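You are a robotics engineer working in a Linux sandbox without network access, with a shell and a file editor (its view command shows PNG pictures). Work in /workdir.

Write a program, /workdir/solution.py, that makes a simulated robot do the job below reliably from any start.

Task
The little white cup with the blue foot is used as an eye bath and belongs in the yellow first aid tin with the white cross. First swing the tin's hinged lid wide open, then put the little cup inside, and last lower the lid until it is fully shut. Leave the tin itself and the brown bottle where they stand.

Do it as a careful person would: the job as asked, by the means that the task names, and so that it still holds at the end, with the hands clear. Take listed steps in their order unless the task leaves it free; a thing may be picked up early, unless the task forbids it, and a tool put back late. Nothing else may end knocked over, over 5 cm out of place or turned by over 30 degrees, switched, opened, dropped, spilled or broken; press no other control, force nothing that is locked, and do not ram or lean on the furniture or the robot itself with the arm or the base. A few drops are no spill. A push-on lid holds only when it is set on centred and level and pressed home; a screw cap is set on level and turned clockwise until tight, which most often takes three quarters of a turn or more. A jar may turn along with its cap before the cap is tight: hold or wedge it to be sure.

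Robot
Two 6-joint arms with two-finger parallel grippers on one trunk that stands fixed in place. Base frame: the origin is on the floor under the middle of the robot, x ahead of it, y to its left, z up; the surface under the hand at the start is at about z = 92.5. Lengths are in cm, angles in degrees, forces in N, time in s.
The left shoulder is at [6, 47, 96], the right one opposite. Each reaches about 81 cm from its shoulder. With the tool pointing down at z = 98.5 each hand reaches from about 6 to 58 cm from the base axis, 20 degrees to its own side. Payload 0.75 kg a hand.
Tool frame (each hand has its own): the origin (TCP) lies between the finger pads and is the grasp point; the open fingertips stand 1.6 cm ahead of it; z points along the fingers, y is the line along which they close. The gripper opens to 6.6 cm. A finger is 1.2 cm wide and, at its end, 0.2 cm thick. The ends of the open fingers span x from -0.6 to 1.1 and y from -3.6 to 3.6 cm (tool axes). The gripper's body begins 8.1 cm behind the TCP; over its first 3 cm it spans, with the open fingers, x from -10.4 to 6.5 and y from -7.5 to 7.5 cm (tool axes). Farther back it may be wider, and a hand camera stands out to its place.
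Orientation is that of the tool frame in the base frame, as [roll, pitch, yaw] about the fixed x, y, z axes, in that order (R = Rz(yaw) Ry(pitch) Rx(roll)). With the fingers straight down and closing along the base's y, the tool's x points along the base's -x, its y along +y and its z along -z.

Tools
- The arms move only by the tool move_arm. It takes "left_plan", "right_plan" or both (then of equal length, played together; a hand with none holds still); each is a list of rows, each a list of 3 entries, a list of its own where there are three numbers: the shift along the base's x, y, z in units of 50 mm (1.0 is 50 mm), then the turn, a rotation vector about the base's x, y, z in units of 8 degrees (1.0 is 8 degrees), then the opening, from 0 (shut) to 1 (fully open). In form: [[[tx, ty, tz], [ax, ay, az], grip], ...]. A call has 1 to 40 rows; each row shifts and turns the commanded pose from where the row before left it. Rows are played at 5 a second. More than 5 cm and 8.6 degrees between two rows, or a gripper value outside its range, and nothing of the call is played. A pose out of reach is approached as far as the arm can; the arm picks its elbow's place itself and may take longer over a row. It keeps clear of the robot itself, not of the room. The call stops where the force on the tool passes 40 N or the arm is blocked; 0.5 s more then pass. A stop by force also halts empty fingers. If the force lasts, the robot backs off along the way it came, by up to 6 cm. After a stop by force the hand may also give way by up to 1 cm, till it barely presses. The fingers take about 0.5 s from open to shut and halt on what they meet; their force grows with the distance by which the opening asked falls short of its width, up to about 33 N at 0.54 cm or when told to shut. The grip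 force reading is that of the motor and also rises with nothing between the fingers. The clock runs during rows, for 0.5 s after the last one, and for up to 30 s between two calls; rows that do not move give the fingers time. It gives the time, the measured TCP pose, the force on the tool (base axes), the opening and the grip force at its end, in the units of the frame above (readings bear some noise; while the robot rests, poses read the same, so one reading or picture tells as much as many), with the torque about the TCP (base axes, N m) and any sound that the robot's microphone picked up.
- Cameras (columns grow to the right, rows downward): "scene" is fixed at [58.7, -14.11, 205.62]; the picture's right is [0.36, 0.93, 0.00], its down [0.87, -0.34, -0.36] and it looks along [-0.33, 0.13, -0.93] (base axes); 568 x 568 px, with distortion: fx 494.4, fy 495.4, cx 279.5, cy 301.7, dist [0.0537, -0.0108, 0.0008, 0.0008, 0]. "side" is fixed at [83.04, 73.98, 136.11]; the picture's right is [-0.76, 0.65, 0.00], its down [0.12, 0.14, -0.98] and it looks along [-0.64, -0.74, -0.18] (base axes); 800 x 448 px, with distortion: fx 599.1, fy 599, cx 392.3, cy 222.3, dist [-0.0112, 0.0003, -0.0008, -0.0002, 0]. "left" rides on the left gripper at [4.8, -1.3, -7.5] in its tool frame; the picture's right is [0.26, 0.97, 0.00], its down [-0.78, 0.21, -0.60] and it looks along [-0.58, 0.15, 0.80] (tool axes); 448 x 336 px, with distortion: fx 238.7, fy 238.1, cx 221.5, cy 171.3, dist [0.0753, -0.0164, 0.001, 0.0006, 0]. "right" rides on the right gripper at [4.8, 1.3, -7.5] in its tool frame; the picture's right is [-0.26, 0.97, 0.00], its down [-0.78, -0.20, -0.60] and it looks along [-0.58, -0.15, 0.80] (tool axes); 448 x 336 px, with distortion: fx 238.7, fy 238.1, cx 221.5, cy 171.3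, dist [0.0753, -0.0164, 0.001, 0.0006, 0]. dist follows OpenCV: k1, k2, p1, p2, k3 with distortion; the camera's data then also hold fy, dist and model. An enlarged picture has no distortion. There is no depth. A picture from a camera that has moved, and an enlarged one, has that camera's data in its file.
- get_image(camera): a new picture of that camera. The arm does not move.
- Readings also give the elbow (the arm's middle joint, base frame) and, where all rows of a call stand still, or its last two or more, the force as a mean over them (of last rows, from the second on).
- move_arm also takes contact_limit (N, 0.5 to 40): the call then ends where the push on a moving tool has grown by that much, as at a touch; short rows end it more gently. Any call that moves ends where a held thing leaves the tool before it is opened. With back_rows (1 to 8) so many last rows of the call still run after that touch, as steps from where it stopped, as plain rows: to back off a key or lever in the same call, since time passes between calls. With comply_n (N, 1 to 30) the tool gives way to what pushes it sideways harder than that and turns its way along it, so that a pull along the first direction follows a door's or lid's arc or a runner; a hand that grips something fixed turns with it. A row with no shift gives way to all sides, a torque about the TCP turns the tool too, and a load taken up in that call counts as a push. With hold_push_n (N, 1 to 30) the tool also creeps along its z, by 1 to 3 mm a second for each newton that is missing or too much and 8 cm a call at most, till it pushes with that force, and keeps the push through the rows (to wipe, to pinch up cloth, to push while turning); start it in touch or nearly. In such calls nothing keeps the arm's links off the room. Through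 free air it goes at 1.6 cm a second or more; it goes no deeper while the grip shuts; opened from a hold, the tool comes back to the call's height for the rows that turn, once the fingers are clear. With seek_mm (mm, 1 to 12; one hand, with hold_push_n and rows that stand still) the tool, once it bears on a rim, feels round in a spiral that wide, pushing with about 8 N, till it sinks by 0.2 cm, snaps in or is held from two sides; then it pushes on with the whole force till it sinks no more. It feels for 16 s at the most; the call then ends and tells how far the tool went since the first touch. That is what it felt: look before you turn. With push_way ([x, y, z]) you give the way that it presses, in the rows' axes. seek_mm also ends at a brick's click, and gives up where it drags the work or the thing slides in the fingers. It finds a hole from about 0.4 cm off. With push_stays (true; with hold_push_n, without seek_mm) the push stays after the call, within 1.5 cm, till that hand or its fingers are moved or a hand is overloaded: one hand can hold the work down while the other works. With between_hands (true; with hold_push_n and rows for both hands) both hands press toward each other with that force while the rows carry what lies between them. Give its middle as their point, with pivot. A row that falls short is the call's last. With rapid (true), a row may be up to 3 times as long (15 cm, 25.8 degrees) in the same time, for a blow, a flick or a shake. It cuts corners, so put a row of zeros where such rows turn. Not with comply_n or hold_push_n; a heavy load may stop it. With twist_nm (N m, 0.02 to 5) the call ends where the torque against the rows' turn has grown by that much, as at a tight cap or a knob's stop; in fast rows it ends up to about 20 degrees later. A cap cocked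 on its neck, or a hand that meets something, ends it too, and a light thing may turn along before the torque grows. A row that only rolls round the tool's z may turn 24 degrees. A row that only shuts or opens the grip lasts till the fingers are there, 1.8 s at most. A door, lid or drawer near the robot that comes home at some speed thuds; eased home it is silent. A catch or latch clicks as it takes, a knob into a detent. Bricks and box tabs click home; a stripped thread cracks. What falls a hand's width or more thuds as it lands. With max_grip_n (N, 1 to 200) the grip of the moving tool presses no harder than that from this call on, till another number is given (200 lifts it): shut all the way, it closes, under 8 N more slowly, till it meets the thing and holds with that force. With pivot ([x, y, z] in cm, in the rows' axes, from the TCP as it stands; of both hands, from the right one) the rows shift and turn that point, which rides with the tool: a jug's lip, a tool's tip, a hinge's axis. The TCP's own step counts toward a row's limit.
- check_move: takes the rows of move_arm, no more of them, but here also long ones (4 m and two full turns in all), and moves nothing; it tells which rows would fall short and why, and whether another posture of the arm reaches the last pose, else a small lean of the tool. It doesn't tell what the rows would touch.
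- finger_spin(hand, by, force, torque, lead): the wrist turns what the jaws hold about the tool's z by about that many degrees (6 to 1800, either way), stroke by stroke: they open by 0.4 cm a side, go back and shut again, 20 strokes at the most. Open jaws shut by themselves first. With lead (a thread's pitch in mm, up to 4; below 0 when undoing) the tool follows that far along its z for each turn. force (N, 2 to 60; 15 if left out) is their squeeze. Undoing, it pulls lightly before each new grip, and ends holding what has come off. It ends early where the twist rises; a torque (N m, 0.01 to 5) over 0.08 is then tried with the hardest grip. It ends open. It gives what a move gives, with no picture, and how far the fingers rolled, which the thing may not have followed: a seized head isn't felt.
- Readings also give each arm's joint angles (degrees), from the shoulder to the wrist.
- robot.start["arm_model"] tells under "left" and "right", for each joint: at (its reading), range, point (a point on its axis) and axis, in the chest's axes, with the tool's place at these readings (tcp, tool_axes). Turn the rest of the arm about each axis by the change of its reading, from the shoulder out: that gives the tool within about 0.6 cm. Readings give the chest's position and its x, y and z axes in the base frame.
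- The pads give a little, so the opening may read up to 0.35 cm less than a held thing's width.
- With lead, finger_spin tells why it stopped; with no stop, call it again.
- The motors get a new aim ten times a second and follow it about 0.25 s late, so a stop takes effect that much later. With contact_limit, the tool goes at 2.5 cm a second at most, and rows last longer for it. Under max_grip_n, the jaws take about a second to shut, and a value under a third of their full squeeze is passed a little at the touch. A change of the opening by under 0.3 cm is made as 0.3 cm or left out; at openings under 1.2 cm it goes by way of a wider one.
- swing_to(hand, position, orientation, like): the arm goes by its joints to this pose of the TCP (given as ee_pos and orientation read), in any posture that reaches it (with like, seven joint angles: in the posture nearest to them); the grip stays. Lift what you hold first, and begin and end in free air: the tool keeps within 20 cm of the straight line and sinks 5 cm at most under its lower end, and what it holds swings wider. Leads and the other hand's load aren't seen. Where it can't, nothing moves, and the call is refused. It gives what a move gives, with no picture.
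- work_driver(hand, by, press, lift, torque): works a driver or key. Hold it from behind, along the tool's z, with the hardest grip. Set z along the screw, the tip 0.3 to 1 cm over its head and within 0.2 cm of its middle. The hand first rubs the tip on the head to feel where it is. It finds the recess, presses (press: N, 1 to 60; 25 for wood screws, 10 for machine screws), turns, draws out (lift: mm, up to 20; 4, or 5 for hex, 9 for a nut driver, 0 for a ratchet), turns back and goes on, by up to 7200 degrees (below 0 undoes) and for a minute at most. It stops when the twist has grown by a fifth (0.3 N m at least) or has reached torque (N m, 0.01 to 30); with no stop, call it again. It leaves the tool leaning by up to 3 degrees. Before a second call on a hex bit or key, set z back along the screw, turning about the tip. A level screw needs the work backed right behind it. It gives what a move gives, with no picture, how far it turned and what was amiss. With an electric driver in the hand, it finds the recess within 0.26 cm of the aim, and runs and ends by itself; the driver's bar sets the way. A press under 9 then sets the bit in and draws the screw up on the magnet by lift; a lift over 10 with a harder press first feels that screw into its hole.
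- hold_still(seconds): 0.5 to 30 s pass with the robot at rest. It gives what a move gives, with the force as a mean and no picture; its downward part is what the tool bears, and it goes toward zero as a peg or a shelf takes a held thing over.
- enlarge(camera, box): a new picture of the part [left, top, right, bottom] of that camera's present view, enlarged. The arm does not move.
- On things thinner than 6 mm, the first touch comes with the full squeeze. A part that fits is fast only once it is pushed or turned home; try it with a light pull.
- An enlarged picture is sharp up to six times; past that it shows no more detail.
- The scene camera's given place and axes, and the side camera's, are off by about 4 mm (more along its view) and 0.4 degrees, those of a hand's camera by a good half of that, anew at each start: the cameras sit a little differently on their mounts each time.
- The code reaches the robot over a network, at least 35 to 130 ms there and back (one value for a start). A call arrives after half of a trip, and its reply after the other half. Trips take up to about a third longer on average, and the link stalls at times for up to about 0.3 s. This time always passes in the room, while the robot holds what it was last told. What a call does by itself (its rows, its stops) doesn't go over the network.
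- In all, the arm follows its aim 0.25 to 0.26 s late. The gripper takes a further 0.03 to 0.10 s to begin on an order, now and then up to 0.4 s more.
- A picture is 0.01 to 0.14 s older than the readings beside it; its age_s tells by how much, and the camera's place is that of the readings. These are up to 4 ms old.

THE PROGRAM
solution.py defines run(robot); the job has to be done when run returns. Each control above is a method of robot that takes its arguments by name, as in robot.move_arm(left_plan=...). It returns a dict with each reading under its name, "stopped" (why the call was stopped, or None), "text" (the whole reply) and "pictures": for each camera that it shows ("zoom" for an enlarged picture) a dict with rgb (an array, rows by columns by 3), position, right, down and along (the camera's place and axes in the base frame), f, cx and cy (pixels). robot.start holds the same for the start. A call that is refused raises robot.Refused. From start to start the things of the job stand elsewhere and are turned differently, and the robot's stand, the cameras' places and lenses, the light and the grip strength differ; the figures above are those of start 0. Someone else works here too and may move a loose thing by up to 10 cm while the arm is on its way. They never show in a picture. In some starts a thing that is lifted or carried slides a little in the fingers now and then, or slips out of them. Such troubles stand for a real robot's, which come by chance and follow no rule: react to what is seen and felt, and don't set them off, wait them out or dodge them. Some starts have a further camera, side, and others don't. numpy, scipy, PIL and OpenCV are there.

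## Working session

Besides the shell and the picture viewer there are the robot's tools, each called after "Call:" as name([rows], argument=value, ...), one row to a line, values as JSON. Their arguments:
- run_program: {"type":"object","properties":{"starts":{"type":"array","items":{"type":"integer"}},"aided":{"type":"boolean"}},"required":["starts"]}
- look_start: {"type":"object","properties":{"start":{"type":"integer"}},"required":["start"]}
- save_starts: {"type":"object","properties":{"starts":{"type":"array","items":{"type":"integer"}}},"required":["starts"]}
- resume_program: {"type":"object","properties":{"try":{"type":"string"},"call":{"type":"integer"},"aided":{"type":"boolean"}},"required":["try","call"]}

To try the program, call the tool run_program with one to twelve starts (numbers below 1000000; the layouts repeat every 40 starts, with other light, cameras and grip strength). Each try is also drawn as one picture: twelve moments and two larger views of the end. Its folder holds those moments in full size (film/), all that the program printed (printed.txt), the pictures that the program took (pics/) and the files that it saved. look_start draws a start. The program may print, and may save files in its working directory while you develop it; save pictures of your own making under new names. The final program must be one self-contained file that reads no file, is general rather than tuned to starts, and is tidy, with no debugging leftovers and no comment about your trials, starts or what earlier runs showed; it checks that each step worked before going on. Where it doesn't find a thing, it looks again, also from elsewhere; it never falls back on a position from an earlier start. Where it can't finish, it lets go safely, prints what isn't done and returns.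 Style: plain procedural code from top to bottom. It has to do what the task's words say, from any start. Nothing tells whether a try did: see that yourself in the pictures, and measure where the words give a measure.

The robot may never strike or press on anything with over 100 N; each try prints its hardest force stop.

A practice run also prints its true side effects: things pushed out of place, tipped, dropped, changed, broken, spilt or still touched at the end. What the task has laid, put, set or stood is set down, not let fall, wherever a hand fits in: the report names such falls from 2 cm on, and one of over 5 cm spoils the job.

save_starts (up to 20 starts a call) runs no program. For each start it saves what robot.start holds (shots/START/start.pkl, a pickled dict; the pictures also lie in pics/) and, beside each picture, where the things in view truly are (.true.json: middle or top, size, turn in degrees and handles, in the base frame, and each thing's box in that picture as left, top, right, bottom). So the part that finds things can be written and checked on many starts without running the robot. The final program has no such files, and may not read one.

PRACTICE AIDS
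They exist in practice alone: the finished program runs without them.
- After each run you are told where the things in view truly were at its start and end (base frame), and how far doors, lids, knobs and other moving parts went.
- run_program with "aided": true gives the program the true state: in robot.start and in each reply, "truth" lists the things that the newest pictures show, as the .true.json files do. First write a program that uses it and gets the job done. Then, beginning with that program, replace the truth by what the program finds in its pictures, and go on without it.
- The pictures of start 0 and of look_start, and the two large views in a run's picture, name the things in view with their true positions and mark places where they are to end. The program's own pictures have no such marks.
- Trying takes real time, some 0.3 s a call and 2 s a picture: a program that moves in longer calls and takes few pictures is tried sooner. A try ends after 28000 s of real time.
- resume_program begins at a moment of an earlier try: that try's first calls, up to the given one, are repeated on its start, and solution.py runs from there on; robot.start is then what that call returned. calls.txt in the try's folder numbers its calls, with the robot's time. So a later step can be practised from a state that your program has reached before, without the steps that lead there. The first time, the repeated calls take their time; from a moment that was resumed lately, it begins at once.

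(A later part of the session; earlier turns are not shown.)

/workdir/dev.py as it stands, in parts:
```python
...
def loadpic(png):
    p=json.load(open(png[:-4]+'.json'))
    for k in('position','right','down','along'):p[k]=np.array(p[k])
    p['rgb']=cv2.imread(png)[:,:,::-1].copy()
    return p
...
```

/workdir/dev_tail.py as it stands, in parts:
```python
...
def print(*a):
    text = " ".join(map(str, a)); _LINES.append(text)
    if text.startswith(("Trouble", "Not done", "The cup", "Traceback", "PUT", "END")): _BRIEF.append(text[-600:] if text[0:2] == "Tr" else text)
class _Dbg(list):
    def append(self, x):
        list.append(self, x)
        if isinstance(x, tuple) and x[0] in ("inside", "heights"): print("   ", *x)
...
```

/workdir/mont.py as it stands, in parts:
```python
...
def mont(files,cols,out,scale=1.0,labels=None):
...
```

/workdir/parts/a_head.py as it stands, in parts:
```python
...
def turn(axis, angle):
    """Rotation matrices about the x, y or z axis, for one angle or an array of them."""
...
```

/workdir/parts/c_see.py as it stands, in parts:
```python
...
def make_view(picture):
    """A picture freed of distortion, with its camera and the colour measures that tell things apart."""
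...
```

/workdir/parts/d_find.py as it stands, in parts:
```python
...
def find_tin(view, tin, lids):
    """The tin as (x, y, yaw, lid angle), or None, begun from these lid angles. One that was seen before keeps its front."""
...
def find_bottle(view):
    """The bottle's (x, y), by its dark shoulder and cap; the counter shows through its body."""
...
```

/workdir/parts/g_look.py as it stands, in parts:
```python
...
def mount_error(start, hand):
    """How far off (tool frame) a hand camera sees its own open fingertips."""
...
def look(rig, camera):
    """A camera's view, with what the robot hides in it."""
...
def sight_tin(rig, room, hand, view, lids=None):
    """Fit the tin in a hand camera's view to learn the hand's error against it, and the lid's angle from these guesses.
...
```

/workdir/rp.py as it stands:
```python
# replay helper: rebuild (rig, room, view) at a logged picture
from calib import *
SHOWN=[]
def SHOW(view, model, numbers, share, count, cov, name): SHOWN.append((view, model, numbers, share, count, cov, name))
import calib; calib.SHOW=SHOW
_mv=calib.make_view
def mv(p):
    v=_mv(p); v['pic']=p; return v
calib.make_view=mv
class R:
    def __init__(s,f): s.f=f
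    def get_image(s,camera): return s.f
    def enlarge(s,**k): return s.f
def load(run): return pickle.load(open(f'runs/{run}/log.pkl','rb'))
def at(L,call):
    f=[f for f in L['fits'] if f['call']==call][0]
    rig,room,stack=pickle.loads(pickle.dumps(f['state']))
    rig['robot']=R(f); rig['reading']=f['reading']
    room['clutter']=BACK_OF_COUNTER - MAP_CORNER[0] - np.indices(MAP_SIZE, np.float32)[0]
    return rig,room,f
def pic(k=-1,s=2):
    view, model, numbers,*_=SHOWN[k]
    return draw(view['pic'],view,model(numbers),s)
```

View /workdir/m.png

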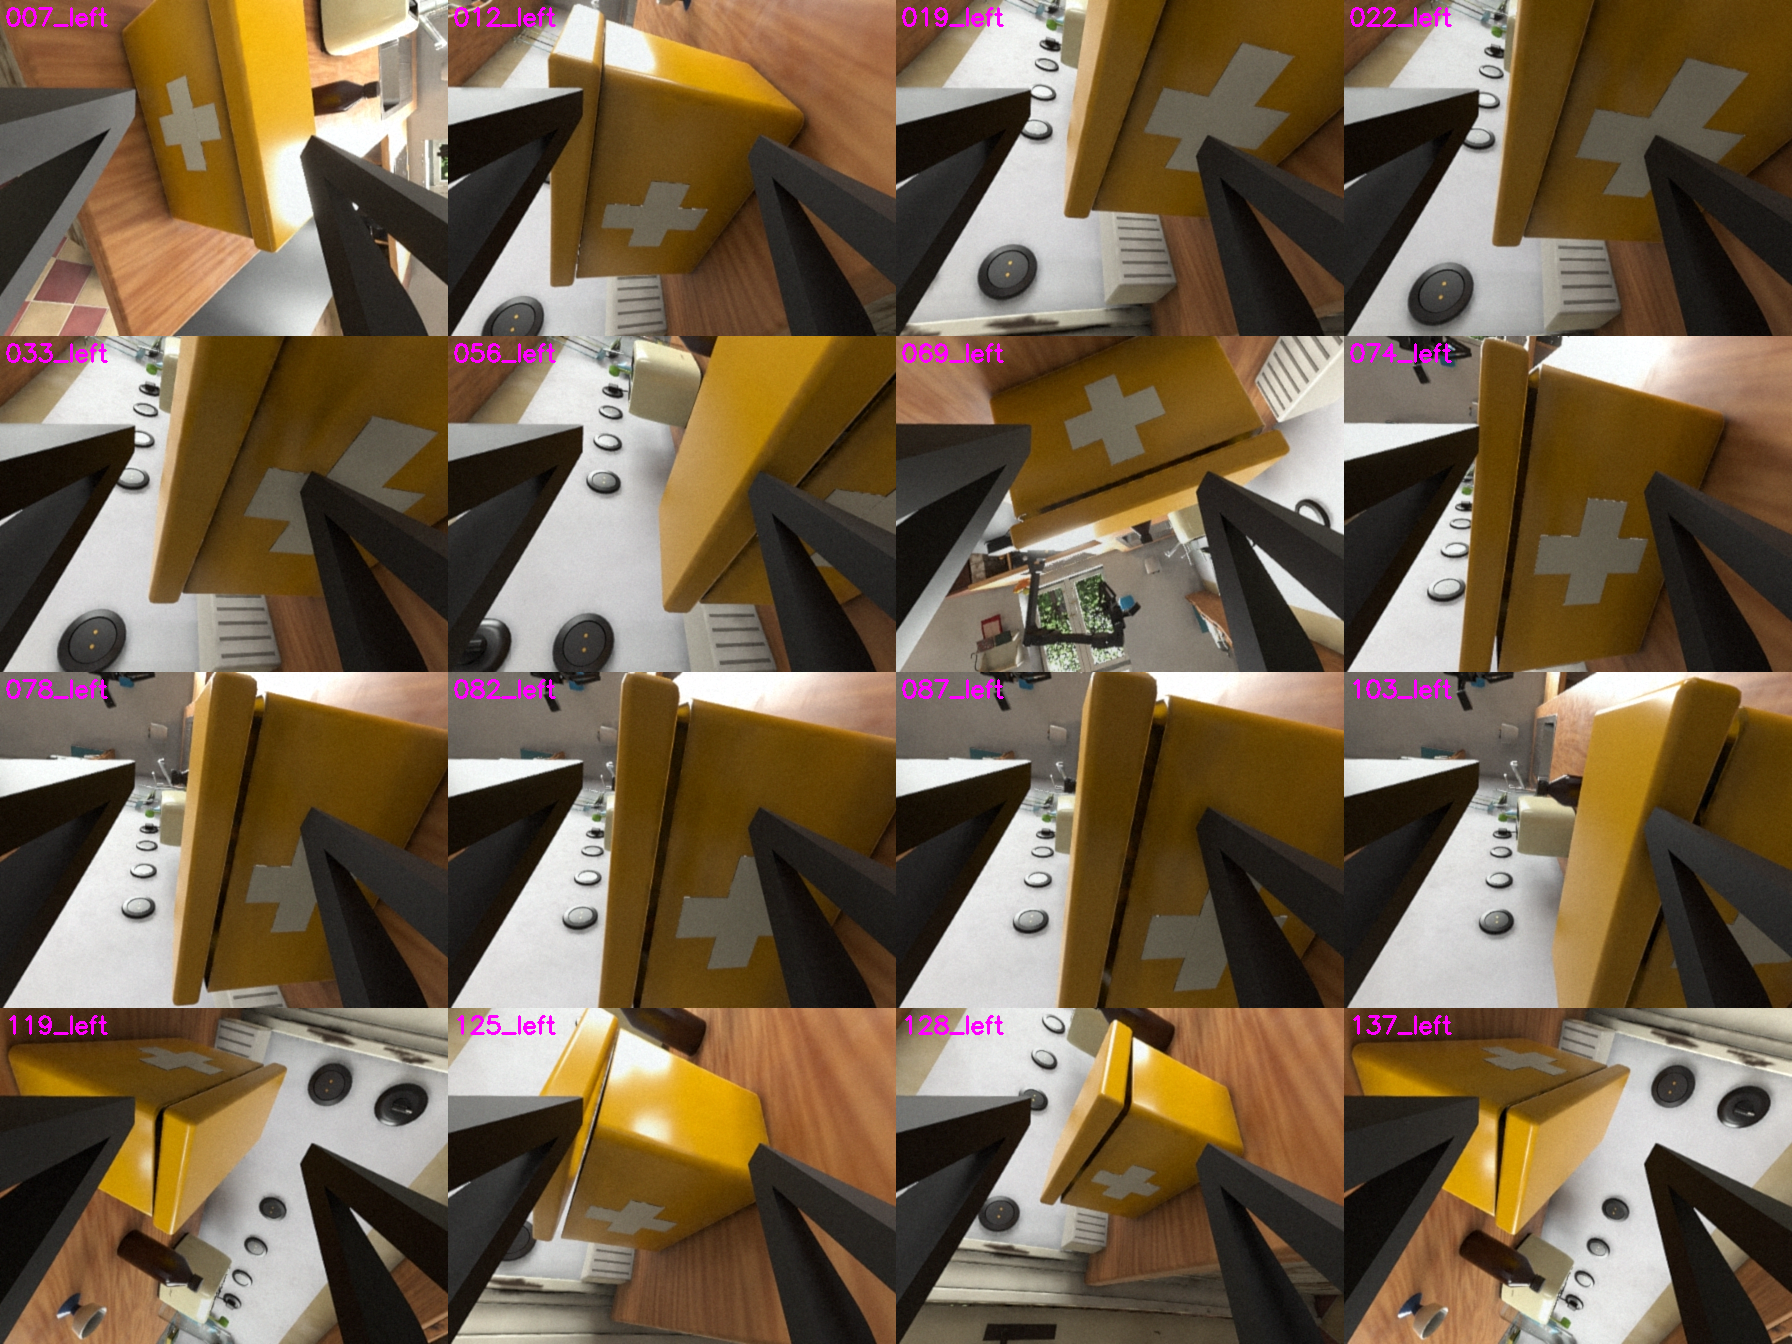

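```bash
cd /workdir; export OMP_NUM_THREADS=1; cat > t_335.py <<'E'
from rp import *
R_='runs/027_start335/pics/'
p0=dev.loadpic(R_+'000_left.png')
def cam(p): return np.array([p['right'],p['down'],p['along']]).T
P0,A0=np.array([30.05,47.01,115.78]),turn('z',-179.9)@turn('y',-0.4)@turn('x',179.9)
M=A0.T@cam(p0); m=(p0['position']-P0)@A0
def reading(p):
    U,_,V=np.linalg.svd(cam(p)@M.T); A=U@V; P=p['position']-A@m
    return {'left_ee_pos':P,'left_orientation':Rotation.from_matrix(A).as_euler('xyz',degrees=True),'left_gripper_width':6.6,'right_ee_pos':[30,-47,115.8],'right_orientation':[180,0,180],'right_gripper_width':6.6}
st=dict(reading(p0),pictures={'left':p0}); me=mount_error(st,'left'); print('mount',me)
tin=np.array([52.9,26.3,89.])
for n in ('001','065','115','133'):
    v=calib.make_view(dev.loadpic(R_+n+'_scene.png')); print(n,calib.find_tin(v,tin,(0,25,50,75,98)))
f=calib.find_tin(calib.make_view(dev.loadpic(R_+'115_scene.png')),tin,(0,25,50,75,98))
room={"tin":f[:3],"lid":0.,"bottle":np.array([45.,-10.]),"front known":True,"cup inside":False}
room['bottle']=calib.find_bottle(calib.make_view(dev.loadpic(R_+'115_scene.png'))); print(room['bottle'])
ims=[]
for n,lids in (('119',sorted({0.,12.,f[3]})),('125',None),('128',None),('143',None)):
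    p=dev.loadpic(R_+n+'_left.png'); rig={'robot':R({'pictures':{'left':p}}),'reading':reading(p),'mount errors':{'left':me},'held':None,'error':np.zeros(6),'sighting':None}
    v=calib.look(rig,'left'); ok=calib.sight_tin(rig,room,'left',v,lids); print(n,ok,SHOWN[-1][2:5],room['lid']); ims.append(pic())
mont(ims,2,'m.png')
E
python3 t_335.py; cat parts/c_see.py
```

```text
mount [0. 0. 0.]
001 [52.06 25.14 89.91  0.  ]
065 [52.   24.76 90.93  0.  ]
115 [52.02 24.51 91.74  1.4 ]
133 [52.01 24.51 91.79  0.86]
[51.45 -5.59]
119 True (array([ 2.39, -2.22, -2.05, -0.35,  1.64, -0.09,  0.74]), np.float64(0.5238095238095238), np.int64(110)) 0.0
125 False (array([-0.15,  0.83, -5.83, -0.04,  0.53,  0.33,  0.  ]), np.float64(0.35751295336787564), np.int64(69)) 0.0
128 False (array([ 0.21,  4.82, -4.15, -0.53,  1.23,  0.11,  0.  ]), np.float64(0.40437158469945356), np.int64(74)) 0.0
143 False (array([ 0.29,  1.53, -3.61,  0.17,  0.65,  0.16,  0.  ]), np.float64(0.41), np.int64(82)) 0.0
# ---------------------------------------------------------------- pictures

def pixels(view, points):
    """Where points show in a view, and how far ahead of the camera they lie."""
    seen = (points - view["place"]) @ view["axes"].T
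    return seen[..., :2] / np.maximum(seen[..., 2:], 0.05) * view["focal"] + view["centre"], seen[..., 2]


def rays(view, spots):
    flat = (np.asarray(spots, float) - view["centre"]) / view["focal"]
    return np.concatenate([flat, np.ones(flat.shape[:-1] + (1,))], axis=-1) @ view["axes"]


def sample(image, spots, outside=0.0):
    """An image's values at an array of pixel positions."""
    flat = spots.reshape(-1, 2)
    padded = np.zeros((-(-len(flat) // 1024) * 1024 or 1024, 2), np.float32)
    padded[:len(flat)] = np.clip(flat, -9999, 9999)
    values = cv2.remap(image, padded.reshape(-1, 1024, 2), None, cv2.INTER_LINEAR, borderValue=outside)
    return values.ravel()[:len(flat)].reshape(spots.shape[:-1])


def hull(view, part):
    """Numbers of the vertices that outline a convex part in a view, and all its vertices' pixels."""
    spots, depth = pixels(view, part)
    ahead = np.flatnonzero(depth > 1.0)
    if len(ahead) < 3:
        return ahead[:0], spots
    return ahead[cv2.convexHull(spots[ahead].astype(np.float32), returnPoints=False).ravel()], spots


def silhouette(view, parts, grow=0):
    """Mask of what convex parts cover in a view, widened by some pixels."""
    mask = np.zeros(view["light"].shape, np.uint8)
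    for part in parts:
        corners, spots = hull(view, part)
        if len(corners):
            cv2.fillConvexPoly(mask, np.round(spots[corners] * 8).astype(np.int32), 1, shift=3)
    if grow:
        mask = cv2.dilate(mask, cv2.getStructuringElement(cv2.MORPH_ELLIPSE, (2 * grow + 1, 2 * grow + 1)))
    return mask.astype(np.float32)


def make_view(picture):
    """A picture freed of distortion, with its camera and the colour measures that tell things apart."""
    focal = np.array([picture["f"], picture.get("fy", picture["f"])])
    centre = np.array([picture["cx"], picture["cy"]])
    rgb = np.asarray(picture["rgb"], np.float32)
    shown = np.ones(rgb.shape[:2], np.float32)
    if picture.get("dist") is not None:
        lens = np.array([[focal[0], 0, centre[0]], [0, focal[1], centre[1]], [0, 0, 1]])
        rgb, shown = (cv2.undistort(image, lens, np.asarray(picture["dist"], float)) for image in (rgb, shown))
    red, green, blue = cv2.split(rgb)
    bleached, pale = np.maximum(green - blue - 1.5 * (red - green), 0), np.minimum(blue / (red + 12), 0.9)
    return {"place": np.array(picture["position"], float), "focal": focal, "centre": centre, "doubt": 0.1,
            "axes": np.array([picture["right"], picture["down"], picture["along"]], float),
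            "light": np.log(rgb.max(axis=2) + 12),
            "yellow": np.clip((green - blue + bleached) / (red + 12), 0.15, 0.75),
            "pale": pale, "white": pale + 0.3 * np.log(blue + 12),
            "blue": (blue - red) / (blue + red + 24),
            "warm": (red - blue) / (red + 12),
            "hidden": (shown < 0.99).astype(np.float32)}


def outline(view, parts):
    """Samples along the outline of a union of convex parts.

    Gives for each the numbers of the two vertices it lies between, its share of the way and its outward normal.
    """
    covered = silhouette(view, parts)
    found, first = [], 0
    for part in parts:
        corners, spots = hull(view, part)
        if len(corners) >= 3:
            start, end = corners, np.roll(corners, -1)
            edges = spots[end] - spots[start]
            way = np.r_[0, np.cumsum(length(edges))]
            at = np.arange(1.0, way[-1], OUTLINE_STEP)
            k = np.searchsorted(way, at) - 1
            share = (at - way[k]) / (way[k + 1] - way[k])
            normal = np.c_[edges[k, 1], -edges[k, 0]] / length(edges[k])[:, None]
            free = sample(covered, spots[start[k]] + share[:, None] * edges[k] + 3 * normal, 1.0) < 0.5
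            found.append(np.c_[first + start[k], first + end[k], share, normal][free])
        first += len(part)
    found = np.vstack(found) if found else np.zeros((0, 5))
    return found[:, 0].astype(int), found[:, 1].astype(int), found[:, 2:3], found[:, 3:]


def edge_offsets(measure, hidden, spots, normals, span):
    """How far along each normal the measure steps down, how sharply, and whether the spot can be seen."""
    steps = np.arange(-span - 3, span + 4)
    line = spots[:, None] + steps[:, None] * normals[:, None]
    values, covered = sample(measure, line), sample(hidden, line, 1.0) > 0.01
    n = 2 * span + 1
    drop = sum(w * (values[:, 3 - k:3 - k + n] - values[:, 3 + k:3 + k + n]) for k, w in ((1, 0.4), (2, 0.4), (3, 0.2)))
    drop[covered[:, :n] | covered[:, 6:]] = 0.0
    best = np.argmax(drop * np.exp(-0.5 * (steps[3:-3] / span) ** 2), axis=1).clip(1, n - 2)
    before, peak, after = (drop[np.arange(len(spots)), best + k] for k in (-1, 0, 1))
    fraction = np.clip(0.5 * (after - before) / np.maximum(2 * peak - before - after, 1e-3), -1, 1)
    return best - span + fraction, peak, ~(covered[:, span] | covered[:, span + 6])


def fit_outlines(view, model, guess, doubt, spans):
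    """Fit a model's outlines to a view, with a guess of its numbers and the doubt in each (or their covariance).

    model(numbers) gives layers: (convex parts, a measure that is higher on them than around them, what hides them).
    The search narrows through the spans (pixels). Gives the numbers, the share of the visible outline that
    lies on an edge, the count of those samples and the numbers' covariance.
    """
    root = np.linalg.cholesky(doubt) if np.ndim(doubt) == 2 else np.diag(doubt)
    numbers, away = np.array(guess, float), np.zeros(len(guess))
    for span in spans:
        layers = model(numbers)
        nudged = [model(numbers + 0.001 * step) for step in root.T]
        slopes, offsets, sharpness, visible = [], [], [], []
        for k, (parts, measure, hidden) in enumerate(layers):
            start, end, share, normals = outline(view, parts)
            corners = [pixels(view, np.vstack(other[k][0]))[0] for other in [layers] + nudged]
            spots, *moved = [c[start] * (1 - share) + c[end] * share for c in corners]
            slopes.append(np.stack([np.sum((m - spots) * normals, axis=1) / 0.001 for m in moved], axis=1))
            for values, found in zip((offsets, sharpness, visible), edge_offsets(measure, hidden, spots, normals, span)):
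                values.append(found)
        slopes, offsets, sharpness, visible = (np.concatenate(v) for v in (slopes, offsets, sharpness, visible))
        trust = visible * np.clip((sharpness - 0.05) / 0.15, 0, 1)
        step = np.zeros(len(guess))
        for scale in (1.0, 0.5, 0.25, 0.2):
            noise = max(scale * span, 0.8)
            weight = trust / (1 + ((offsets - slopes @ step) / noise) ** 2) ** 2 / (6 * noise ** 2)
            knowledge = slopes.T @ (slopes * weight[:, None]) + np.eye(len(guess))
            step = np.linalg.solve(knowledge, slopes.T @ (weight * offsets) - away)
        numbers, away = numbers + root @ step, away + step
    count = np.sum((trust > 0.3) & (np.abs(offsets - slopes @ step) < 1.5))
    return numbers, count / max(visible.sum(), 1), count, root @ np.linalg.inv(knowledge) @ root.T
```

View /workdir/m.png

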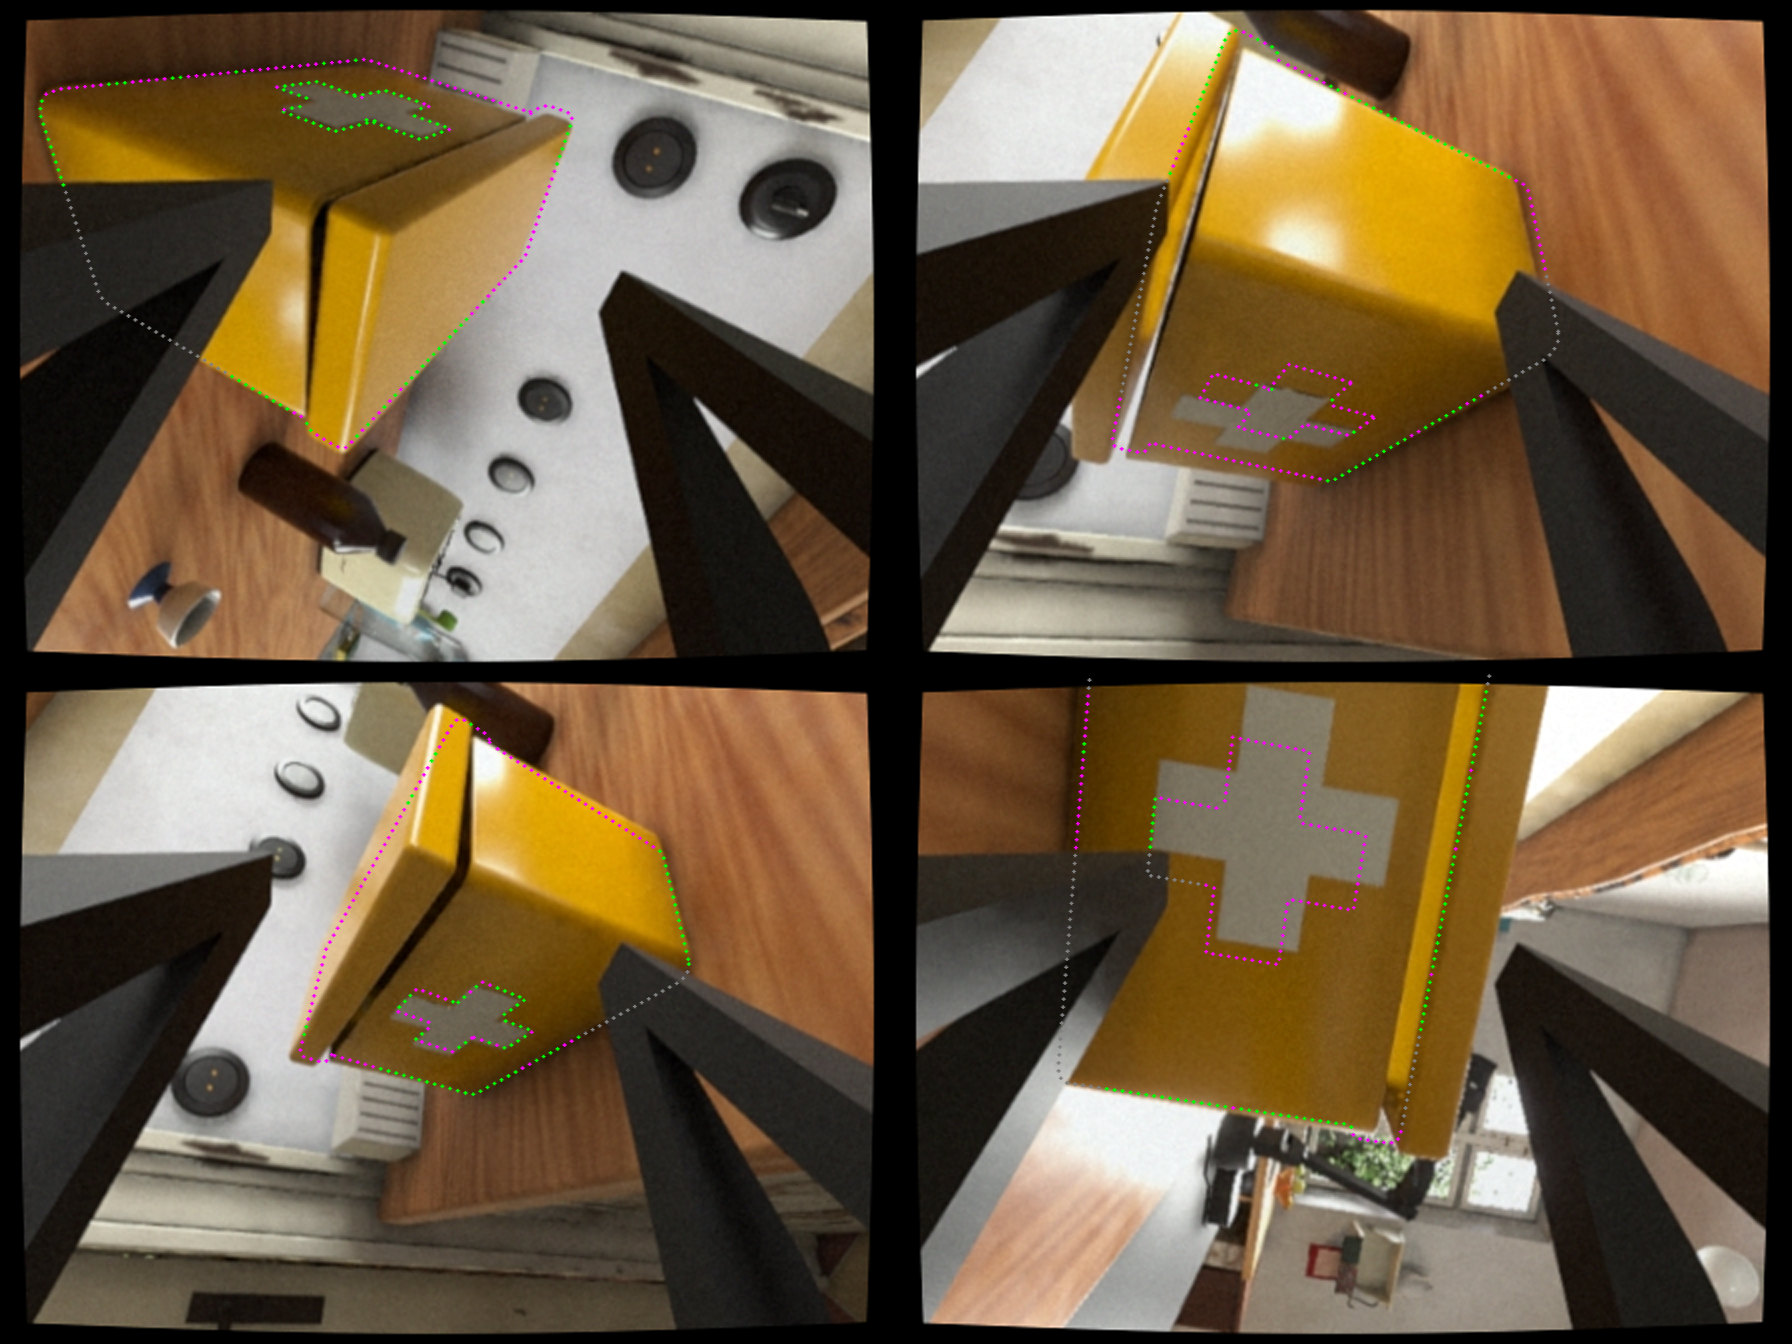

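```bash
cd /workdir && ls && wc -l solution.py parts/*.py
```

```text
build.sh
c0.txt
c1.txt
cal_c.py
cal_f.py
cal_t.py
calib.py
dev.py
dev_tail.py
e1.py
ed.py
exp_336.py
exp_pinch.py
exp_tail.py
g.py
inside.pkl
lib0.py
m.png
merit0.pkl
merit1.pkl
mkworlds.py
mont.py
moved.pkl
old
p.sh
parts
pics
room312.pkl
room336.pkl
rp.py
runs
shots
solution.py
start0
summ.py
t1.py
t10.py
t11.py
t12.py
t13.py
t14.py
t2.py
t3.py
t4.py
t5.py
t6.py
t7.py
t8.py
t9.py
t_310.py
t_312.py
t_312b.py
t_335.py
t_336.py
t_acc.py
t_all.py
t_c8.py
t_carry.py
t_de.py
t_ease.py
t_fake.py
t_feas.py
t_feas2.py
t_find.py
t_flip.py
t_fric.py
t_grip.py
t_hand.py
t_joint.py
t_lag.py
t_lid.py
t_map.py
t_map2.py
t_merit.py
t_merit2.py
t_moved.py
t_names.py
t_plan.py
t_put.py
t_slide.py
t_wood.py
tr.py
tr2.py
v
worlds.pkl
  1613 solution.py
   188 parts/a_head.py
    71 parts/b_arm.py
   135 parts/c_see.py
   278 parts/d_find.py
   293 parts/e_plan.py
   220 parts/f_move.py
   266 parts/g_look.py
   175 parts/h_job.py
  3239 total
```

```bash
cd /workdir && cat parts/g_look.py
```

```text
# ---------------------------------------------------------------- looking

def camera_mount(start, hand):
    """A hand camera's place in the tool frame, and its line of sight past the fingers."""
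    place, axes = pose_of(start, hand)
    picture = start["pictures"][hand]
    sight = np.array(picture["along"]) - 0.15 * np.array(picture["down"])
    return (picture["position"] - place) @ axes, sight @ axes / length(sight)


def in_tool_frame(view, place, axes):
    return dict(view, place=(view["place"] - place) @ axes, axes=view["axes"] @ axes)


def mount_error(start, hand):
    """How far off (tool frame) a hand camera sees its own open fingertips."""
    view = in_tool_frame(make_view(start["pictures"][hand]), *pose_of(start, hand))
    hidden = np.maximum(view["hidden"], silhouette(view, [finger_shape(side, FULL_GAP, (-1.8, -4.5, -7.0)) for side in (1, -1)], 6))
    offset, share, _, _ = fit_outlines(
        view, lambda n: [([finger_shape(side, FULL_GAP, (1.6, -2.3)) + n for side in (1, -1)], -view["light"], hidden)],
        np.zeros(3), [0.3] * 3, (16, 12, 8, 5, 3, 3))
    return offset if share > 0.5 else np.zeros(3)


def sight_grip(rig, hand, view):
    """Find how the cup sits in the fingers by now, and mark what it hides. It counts as shifted only on good grounds."""
    own = in_tool_frame(view, *pose_of(rig["reading"], hand))
    place, axes, width = rig["held"]["grip"]
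    pads = place + axes @ FINGERTIP / 2

    def grip_of(numbers):
        spin = turn("y", numbers[0]) @ turn("x", numbers[1])
        return spin @ (place - pads) + pads + numbers[2:], spin @ axes, width

    def model(numbers):
        return cup_layers(own, cup_parts(*cup_in_hand(grip_of(numbers))))

    guesses = np.array([[0, 0], [12, 0], [-12, 0], [0, 7], [0, -7], [25, 0], [-25, 0]])
    fits = [fit_outlines(own, model, np.zeros(5), [0.5, 0.5, 0.03, 0.03, 0.03], (3,))]
    fits += [fit_outlines(own, model, np.r_[guess, 0, 0, 0], [5, 3, 0.6, 0.3, 0.6], (24, 16, 10, 6, 3, 3)) for guess in guesses]
    weights = np.r_[1.15, np.where(guesses.any(axis=1), 0.85, 1.0)]
    numbers, share, _, _ = fits[np.argmax(weights * [fit[1] * fit[2] ** 0.5 for fit in fits])]
    SHOW(own, model, numbers, share, 0, _, "grip")
    if share > 0.6:
        rig["held"]["grip"] = grip_of(numbers)
    view["hidden"] = np.maximum(view["hidden"], silhouette(own, cup_parts(*cup_in_hand(rig["held"]["grip"])), 6))


def look(rig, camera):
    """A camera's view, with what the robot hides in it."""
    view = make_view(rig["robot"].get_image(camera=camera)["pictures"][camera])
    if camera in HANDS:
        view["place"] -= pose_of(rig["reading"], camera)[1] @ rig["mount errors"][camera]
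        view["doubt"] = 4.0
    hide_robot(view, rig["reading"], camera)
    if holds_cup(rig, camera):
        sight_grip(rig, camera, view)
    return view


def look_closer(rig, view, parts):
    """An enlarged view of these parts from the scene camera, or its whole view if they are out of it."""
    spots = pixels(view, np.vstack(parts))[0]
    size = np.array(view["light"].shape[::-1])
    low, high = np.clip([spots.min(axis=0) - 40, spots.max(axis=0) + 40], 0, size).astype(int).tolist()
    if min(high[0] - low[0], high[1] - low[1]) < 40:
        return view
    view = make_view(rig["robot"].enlarge(camera="scene", box=low + high)["pictures"]["zoom"])
    hide_robot(view, rig["reading"])
    return view


def look_from(rig, room, point, directions, distance):
    """Bring a hand camera to look at a point from about one of these directions; gives the hand."""
    hand, place, axes = plan_look(room, rig["cameras"], point, directions, distance)
    go(rig, room, hand, place, axes)
    return hand


def put_right(rig, hand, view):
    """A hand camera's view from where that camera truly is."""
    error, wrist = rig["error"], wrist_of(rig, hand)
    spin = turn_by(error[:3])
    return dict(view, place=wrist + spin @ (view["place"] - wrist) - error[3:], axes=view["axes"] @ spin.T)


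def error_doubt(rig, hand):
    """The covariance of the working hand's error; it grows with the way that the hand has gone since the last sighting."""
    if rig["sighting"] is None:
        return ERROR_DOUBT
    covariance, pose = rig["sighting"]
    way = off_by(rig, hand, *pose)
    return 1.5 * covariance + np.diag(np.repeat([0.15 + 0.06 * way, 0.05 + 0.02 * way], 3) ** 2)


def note_error(rig, hand, numbers, covariance):
    rig["error"], rig["sighting"] = numbers[:6], (covariance[:6, :6], pose_of(rig["reading"], hand))


def sight_tin(rig, room, hand, view, lids=None):
    """Fit the tin in a hand camera's view to learn the hand's error against it, and the lid's angle from these guesses.

    With no error known yet, the fit is begun from several turns of the hand. Tells whether the tin was seen.
    """
    tin, wrist = room["tin"], wrist_of(rig, hand)
    camera = into_tin(tin, view["place"])

    def model(numbers):
        parts = as_read(tin_parts(tin, numbers[6]), numbers, wrist)
        hidden = view["hidden"]
        if room["bottle"] is not None and length(room["bottle"] - view["place"][:2]) < length(camera[:2]) + 5:
            hidden = np.maximum(hidden, silhouette(view, as_read(bottle_parts(room["bottle"]), numbers, wrist), 8))
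        layers = [(parts, view["yellow"], hidden)]
        if room["front known"] and camera[0] > BODY[1, 0] + 2:
            layers.append((as_read([from_tin(tin, bar) for bar in CROSS_SHAPE], numbers, wrist), -view["yellow"], hidden))
        if room["lid"] > OPEN_ENOUGH and not room["cup inside"]:
            beyond = 1 - silhouette(view, as_read([from_tin(tin, MOUTH_SHAPE)], numbers, wrist))
            layers.append((as_read([from_tin(tin, roll) for roll in ROLL_SHAPE], numbers, wrist), view["pale"],
                           np.max([hidden, beyond, silhouette(view, parts[1:2])], axis=0)))
        return layers

    guesses, spans = [rig["error"]], (28, 18, 12, 8, 5, 3, 3)
    if rig["sighting"] is None:
        guesses, spans = np.c_[np.vstack([np.zeros(3), 4.5 * np.eye(3), -4.5 * np.eye(3)]), np.zeros((7, 3))], (40, *spans)
    doubt = block_diag(error_doubt(rig, hand), (5.0 if lids else 1.0 if room["lid"] else 0.01) ** 2)
    fits = [fit_outlines(view, model, np.r_[guess, lid], doubt, spans) for guess in guesses for lid in lids or [room["lid"]]]
    numbers, share, count, covariance = max(fits, key=lambda fit: fit[1] * fit[2])
    SHOW(view, model, numbers, share, count, covariance, "tin")
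    if share < 0.45 or count < (30 if rig["sighting"] is None else 20):
        return False
    note_error(rig, hand, numbers, covariance)
    if lids:
        room["lid"] = float(numbers[6]) if numbers[6] > SHUT_ENOUGH else 0.0
    return True


def check_tin(rig, room, hand, lids=None):
    """Take a hand camera's view, which has to show the tin; gives that view put right."""
    view = look(rig, hand)
    if not sight_tin(rig, room, hand, view, lids):
        raise Unfinished("the hand camera doesn't show the tin where it was seen")
    return put_right(rig, hand, view)


def come_to_tin(rig, room, hand, place, axes):
    """Bring a hand to free air near a pose at the tin and learn its error there, or else from farther off."""
    for wanted in (FREE_ROOM, 2.5 * FREE_ROOM):
        come_near(rig, room, hand, place, axes, tin_corners(room), wanted)
        if sight_tin(rig, room, hand, look(rig, hand)):
            return
    raise Unfinished("the hand camera doesn't show the tin where it was seen")


def check_cup(rig, room, hand):
    """Fit the cup in a hand camera's view to learn the hand's error against it. The cup has to be where it was seen."""
    view, cup, wrist = look(rig, hand), room["cup"], wrist_of(rig, hand)

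    def model(numbers):
        return cup_layers(view, as_read(cup_parts(*cup_frame(cup)), numbers, wrist))

    offsets = np.linspace(-3, 3, 5)
    guesses = grid([0], [0], [0], offsets, offsets, [0]) if rig["sighting"] is None else [rig["error"]]
    fits = [fit_outlines(view, model, guess, error_doubt(rig, hand), (24, 16, 10, 6, 3, 3)) for guess in guesses]
    error, share, count, covariance = max(fits, key=lambda fit: fit[1] ** 2 * fit[2])
    SHOW(view, model, error, share, count, covariance, "cup")
    if share < 0.5 or count < 15 or length(error[3:]) > 4.5:
        room["not the cup"].append(cup)
        raise Unfinished("the cup isn't where it was seen")
    note_error(rig, hand, error, covariance)


def lookouts(rig, room, scene):
    """The scene camera's view, then views of one part of the counter after another from a hand camera high above it."""
    yield scene
    for x, y in ((46, -25), (46, 25), (50, 0), (50, -45), (50, 45)):
        hand = look_from(rig, room, np.array([x, y, COUNTER]), [[-0.3, 0, 1]], 42)
        view = look(rig, hand)
        yield put_right(rig, hand, view) if room["tin"] is not None and sight_tin(rig, room, hand, view) else view


def look_for(rig, room, scene, finder):
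    """What a finder makes of the first view in which it finds anything, or None."""
    return next((found for found in map(finder, lookouts(rig, room, scene)) if found is not None), None)


def survey_tin(rig, room, scene):
    """Find the tin; gives the lid's angle as seen from above."""
    lids = (0, 25, 50, 75, WIDE_OPEN) if room["lid touched"] else (0,)
    found = look_for(rig, room, scene, lambda view: find_tin(view, room["tin"], lids))
    if found is None:
        raise Unfinished("the tin is nowhere to be seen")
    room["tin"] = found[:3]
    return found[3]


def survey_front(rig, room, scene):
    """The lid's lip is over the cross: find which long side has it, by a hand camera if need be."""
    tin = room["tin"]
    side = cross_side(look_closer(rig, scene, tin_parts(tin, 0)), tin, room["bottle"])
    for slant in (0, 35, -35):
        if not side:
            outward = turn("z", tin[2] + slant)[:, 0]
            hand = look_from(rig, room, from_tin(tin, [0, 0, 9]), [outward + 0.8 * UP, 0.8 * UP - outward], 32)
            view = look(rig, hand)
            side = sight_tin(rig, room, hand, view) and cross_side(put_right(rig, hand, view), tin, room["bottle"])
    if not side:
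        raise Unfinished("the cross on the tin is nowhere to be seen")
    room["tin"], room["front known"] = tin + [0, 0, 90 - 90 * side], True


def survey_lid(rig, room, seen):
    """Settle the lid's angle. Seen from above, only a lid that stands up is sure; else a hand camera looks from lower down."""
    if min(seen, room["lid"]) > 65:
        room["lid"] = seen
    else:
        directions = turn("z", room["tin"][2] + np.arange(-90, 91, 15))[..., 0] + 0.3 * UP
        hand = look_from(rig, room, from_tin(room["tin"], [0, 0, 13]), directions, 30)
        check_tin(rig, room, hand, sorted({0.0, 12.0, seen, room["lid"]}))


def survey_cup(rig, room, scene):
    """Find the cup on the counter or, once it has been carried, in the open tin."""
    tin, spots = room["tin"], counter_spots(0.6)
    spots = spots[(box_distance(into_tin(tin, spots + UP), BODY) > 1.5) & (spots[:, 0] > room["edge"] - 1)]
    for place in room["not the cup"]:
        spots = spots[length(spots[:, :2] - place[:2]) > 1.5]
    room["cup"] = find_cup(scene, spots)
    if room["cup"] is not None:
        closer = find_cup(look_closer(rig, scene, cup_parts(*cup_frame(room["cup"]))), spots_near(room["cup"], 2.0))
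        room["cup"] = room["cup"] if closer is None else closer
    from_mouth = np.inf if rig["cup left at"] is None else box_distance(into_tin(tin, rig["cup left at"])[:2], BODY[:, :2])
    if from_mouth < 15:
        room["cup inside"] = shows_cup_inside(look_closer(rig, scene, tin_parts(tin, room["lid"])), tin, room["lid"])
        if not room["cup inside"] and room["cup"] is None:
            hand = look_from(rig, room, from_tin(tin, ROLL_TOPS[1]), [UP + 0.2 * turn("z", tin[2])[:, 0]], 32)
            room["cup inside"] = shows_cup_inside(check_tin(rig, room, hand), tin, room["lid"])
    if room["cup inside"]:
        room["cup"] = None
    elif room["cup"] is None:
        room["cup"] = look_for(rig, room, scene, lambda view: find_cup(view, spots))
        # Last held over the tin's mouth and seen nowhere else, it can only lie in the shade beside the rolls.
        room["cup inside"] = room["cup"] is None and from_mouth < 1
        if room["cup"] is None and not room["cup inside"]:
            room["not the cup"] = []
            raise Unfinished("the cup is nowhere to be seen")


def survey(rig, room):
    """With both hands out of the way, see where everything is and how far the job has got."""
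    park(rig, room)
    scene = look(rig, "scene")
    lid = survey_tin(rig, room, scene)
    bottle = find_bottle(scene) if room["front known"] else look_for(rig, room, scene, find_bottle)
    room["bottle"] = room["bottle"] if bottle is None else bottle
    things = tin_parts(room["tin"], lid) + ([] if room["bottle"] is None else bottle_parts(room["bottle"]))
    cup = find_cup(scene, counter_spots(0.6))
    things += [] if cup is None else cup_parts(*cup_frame(cup))
    room["clutter"], room["free spots"], room["edge"] = counter_maps(scene, things)
    if not room["front known"]:
        survey_front(rig, room, scene)
    if room["lid touched"]:
        survey_lid(rig, room, lid)
    if not room["cup inside"]:
        survey_cup(rig, room, scene)
```

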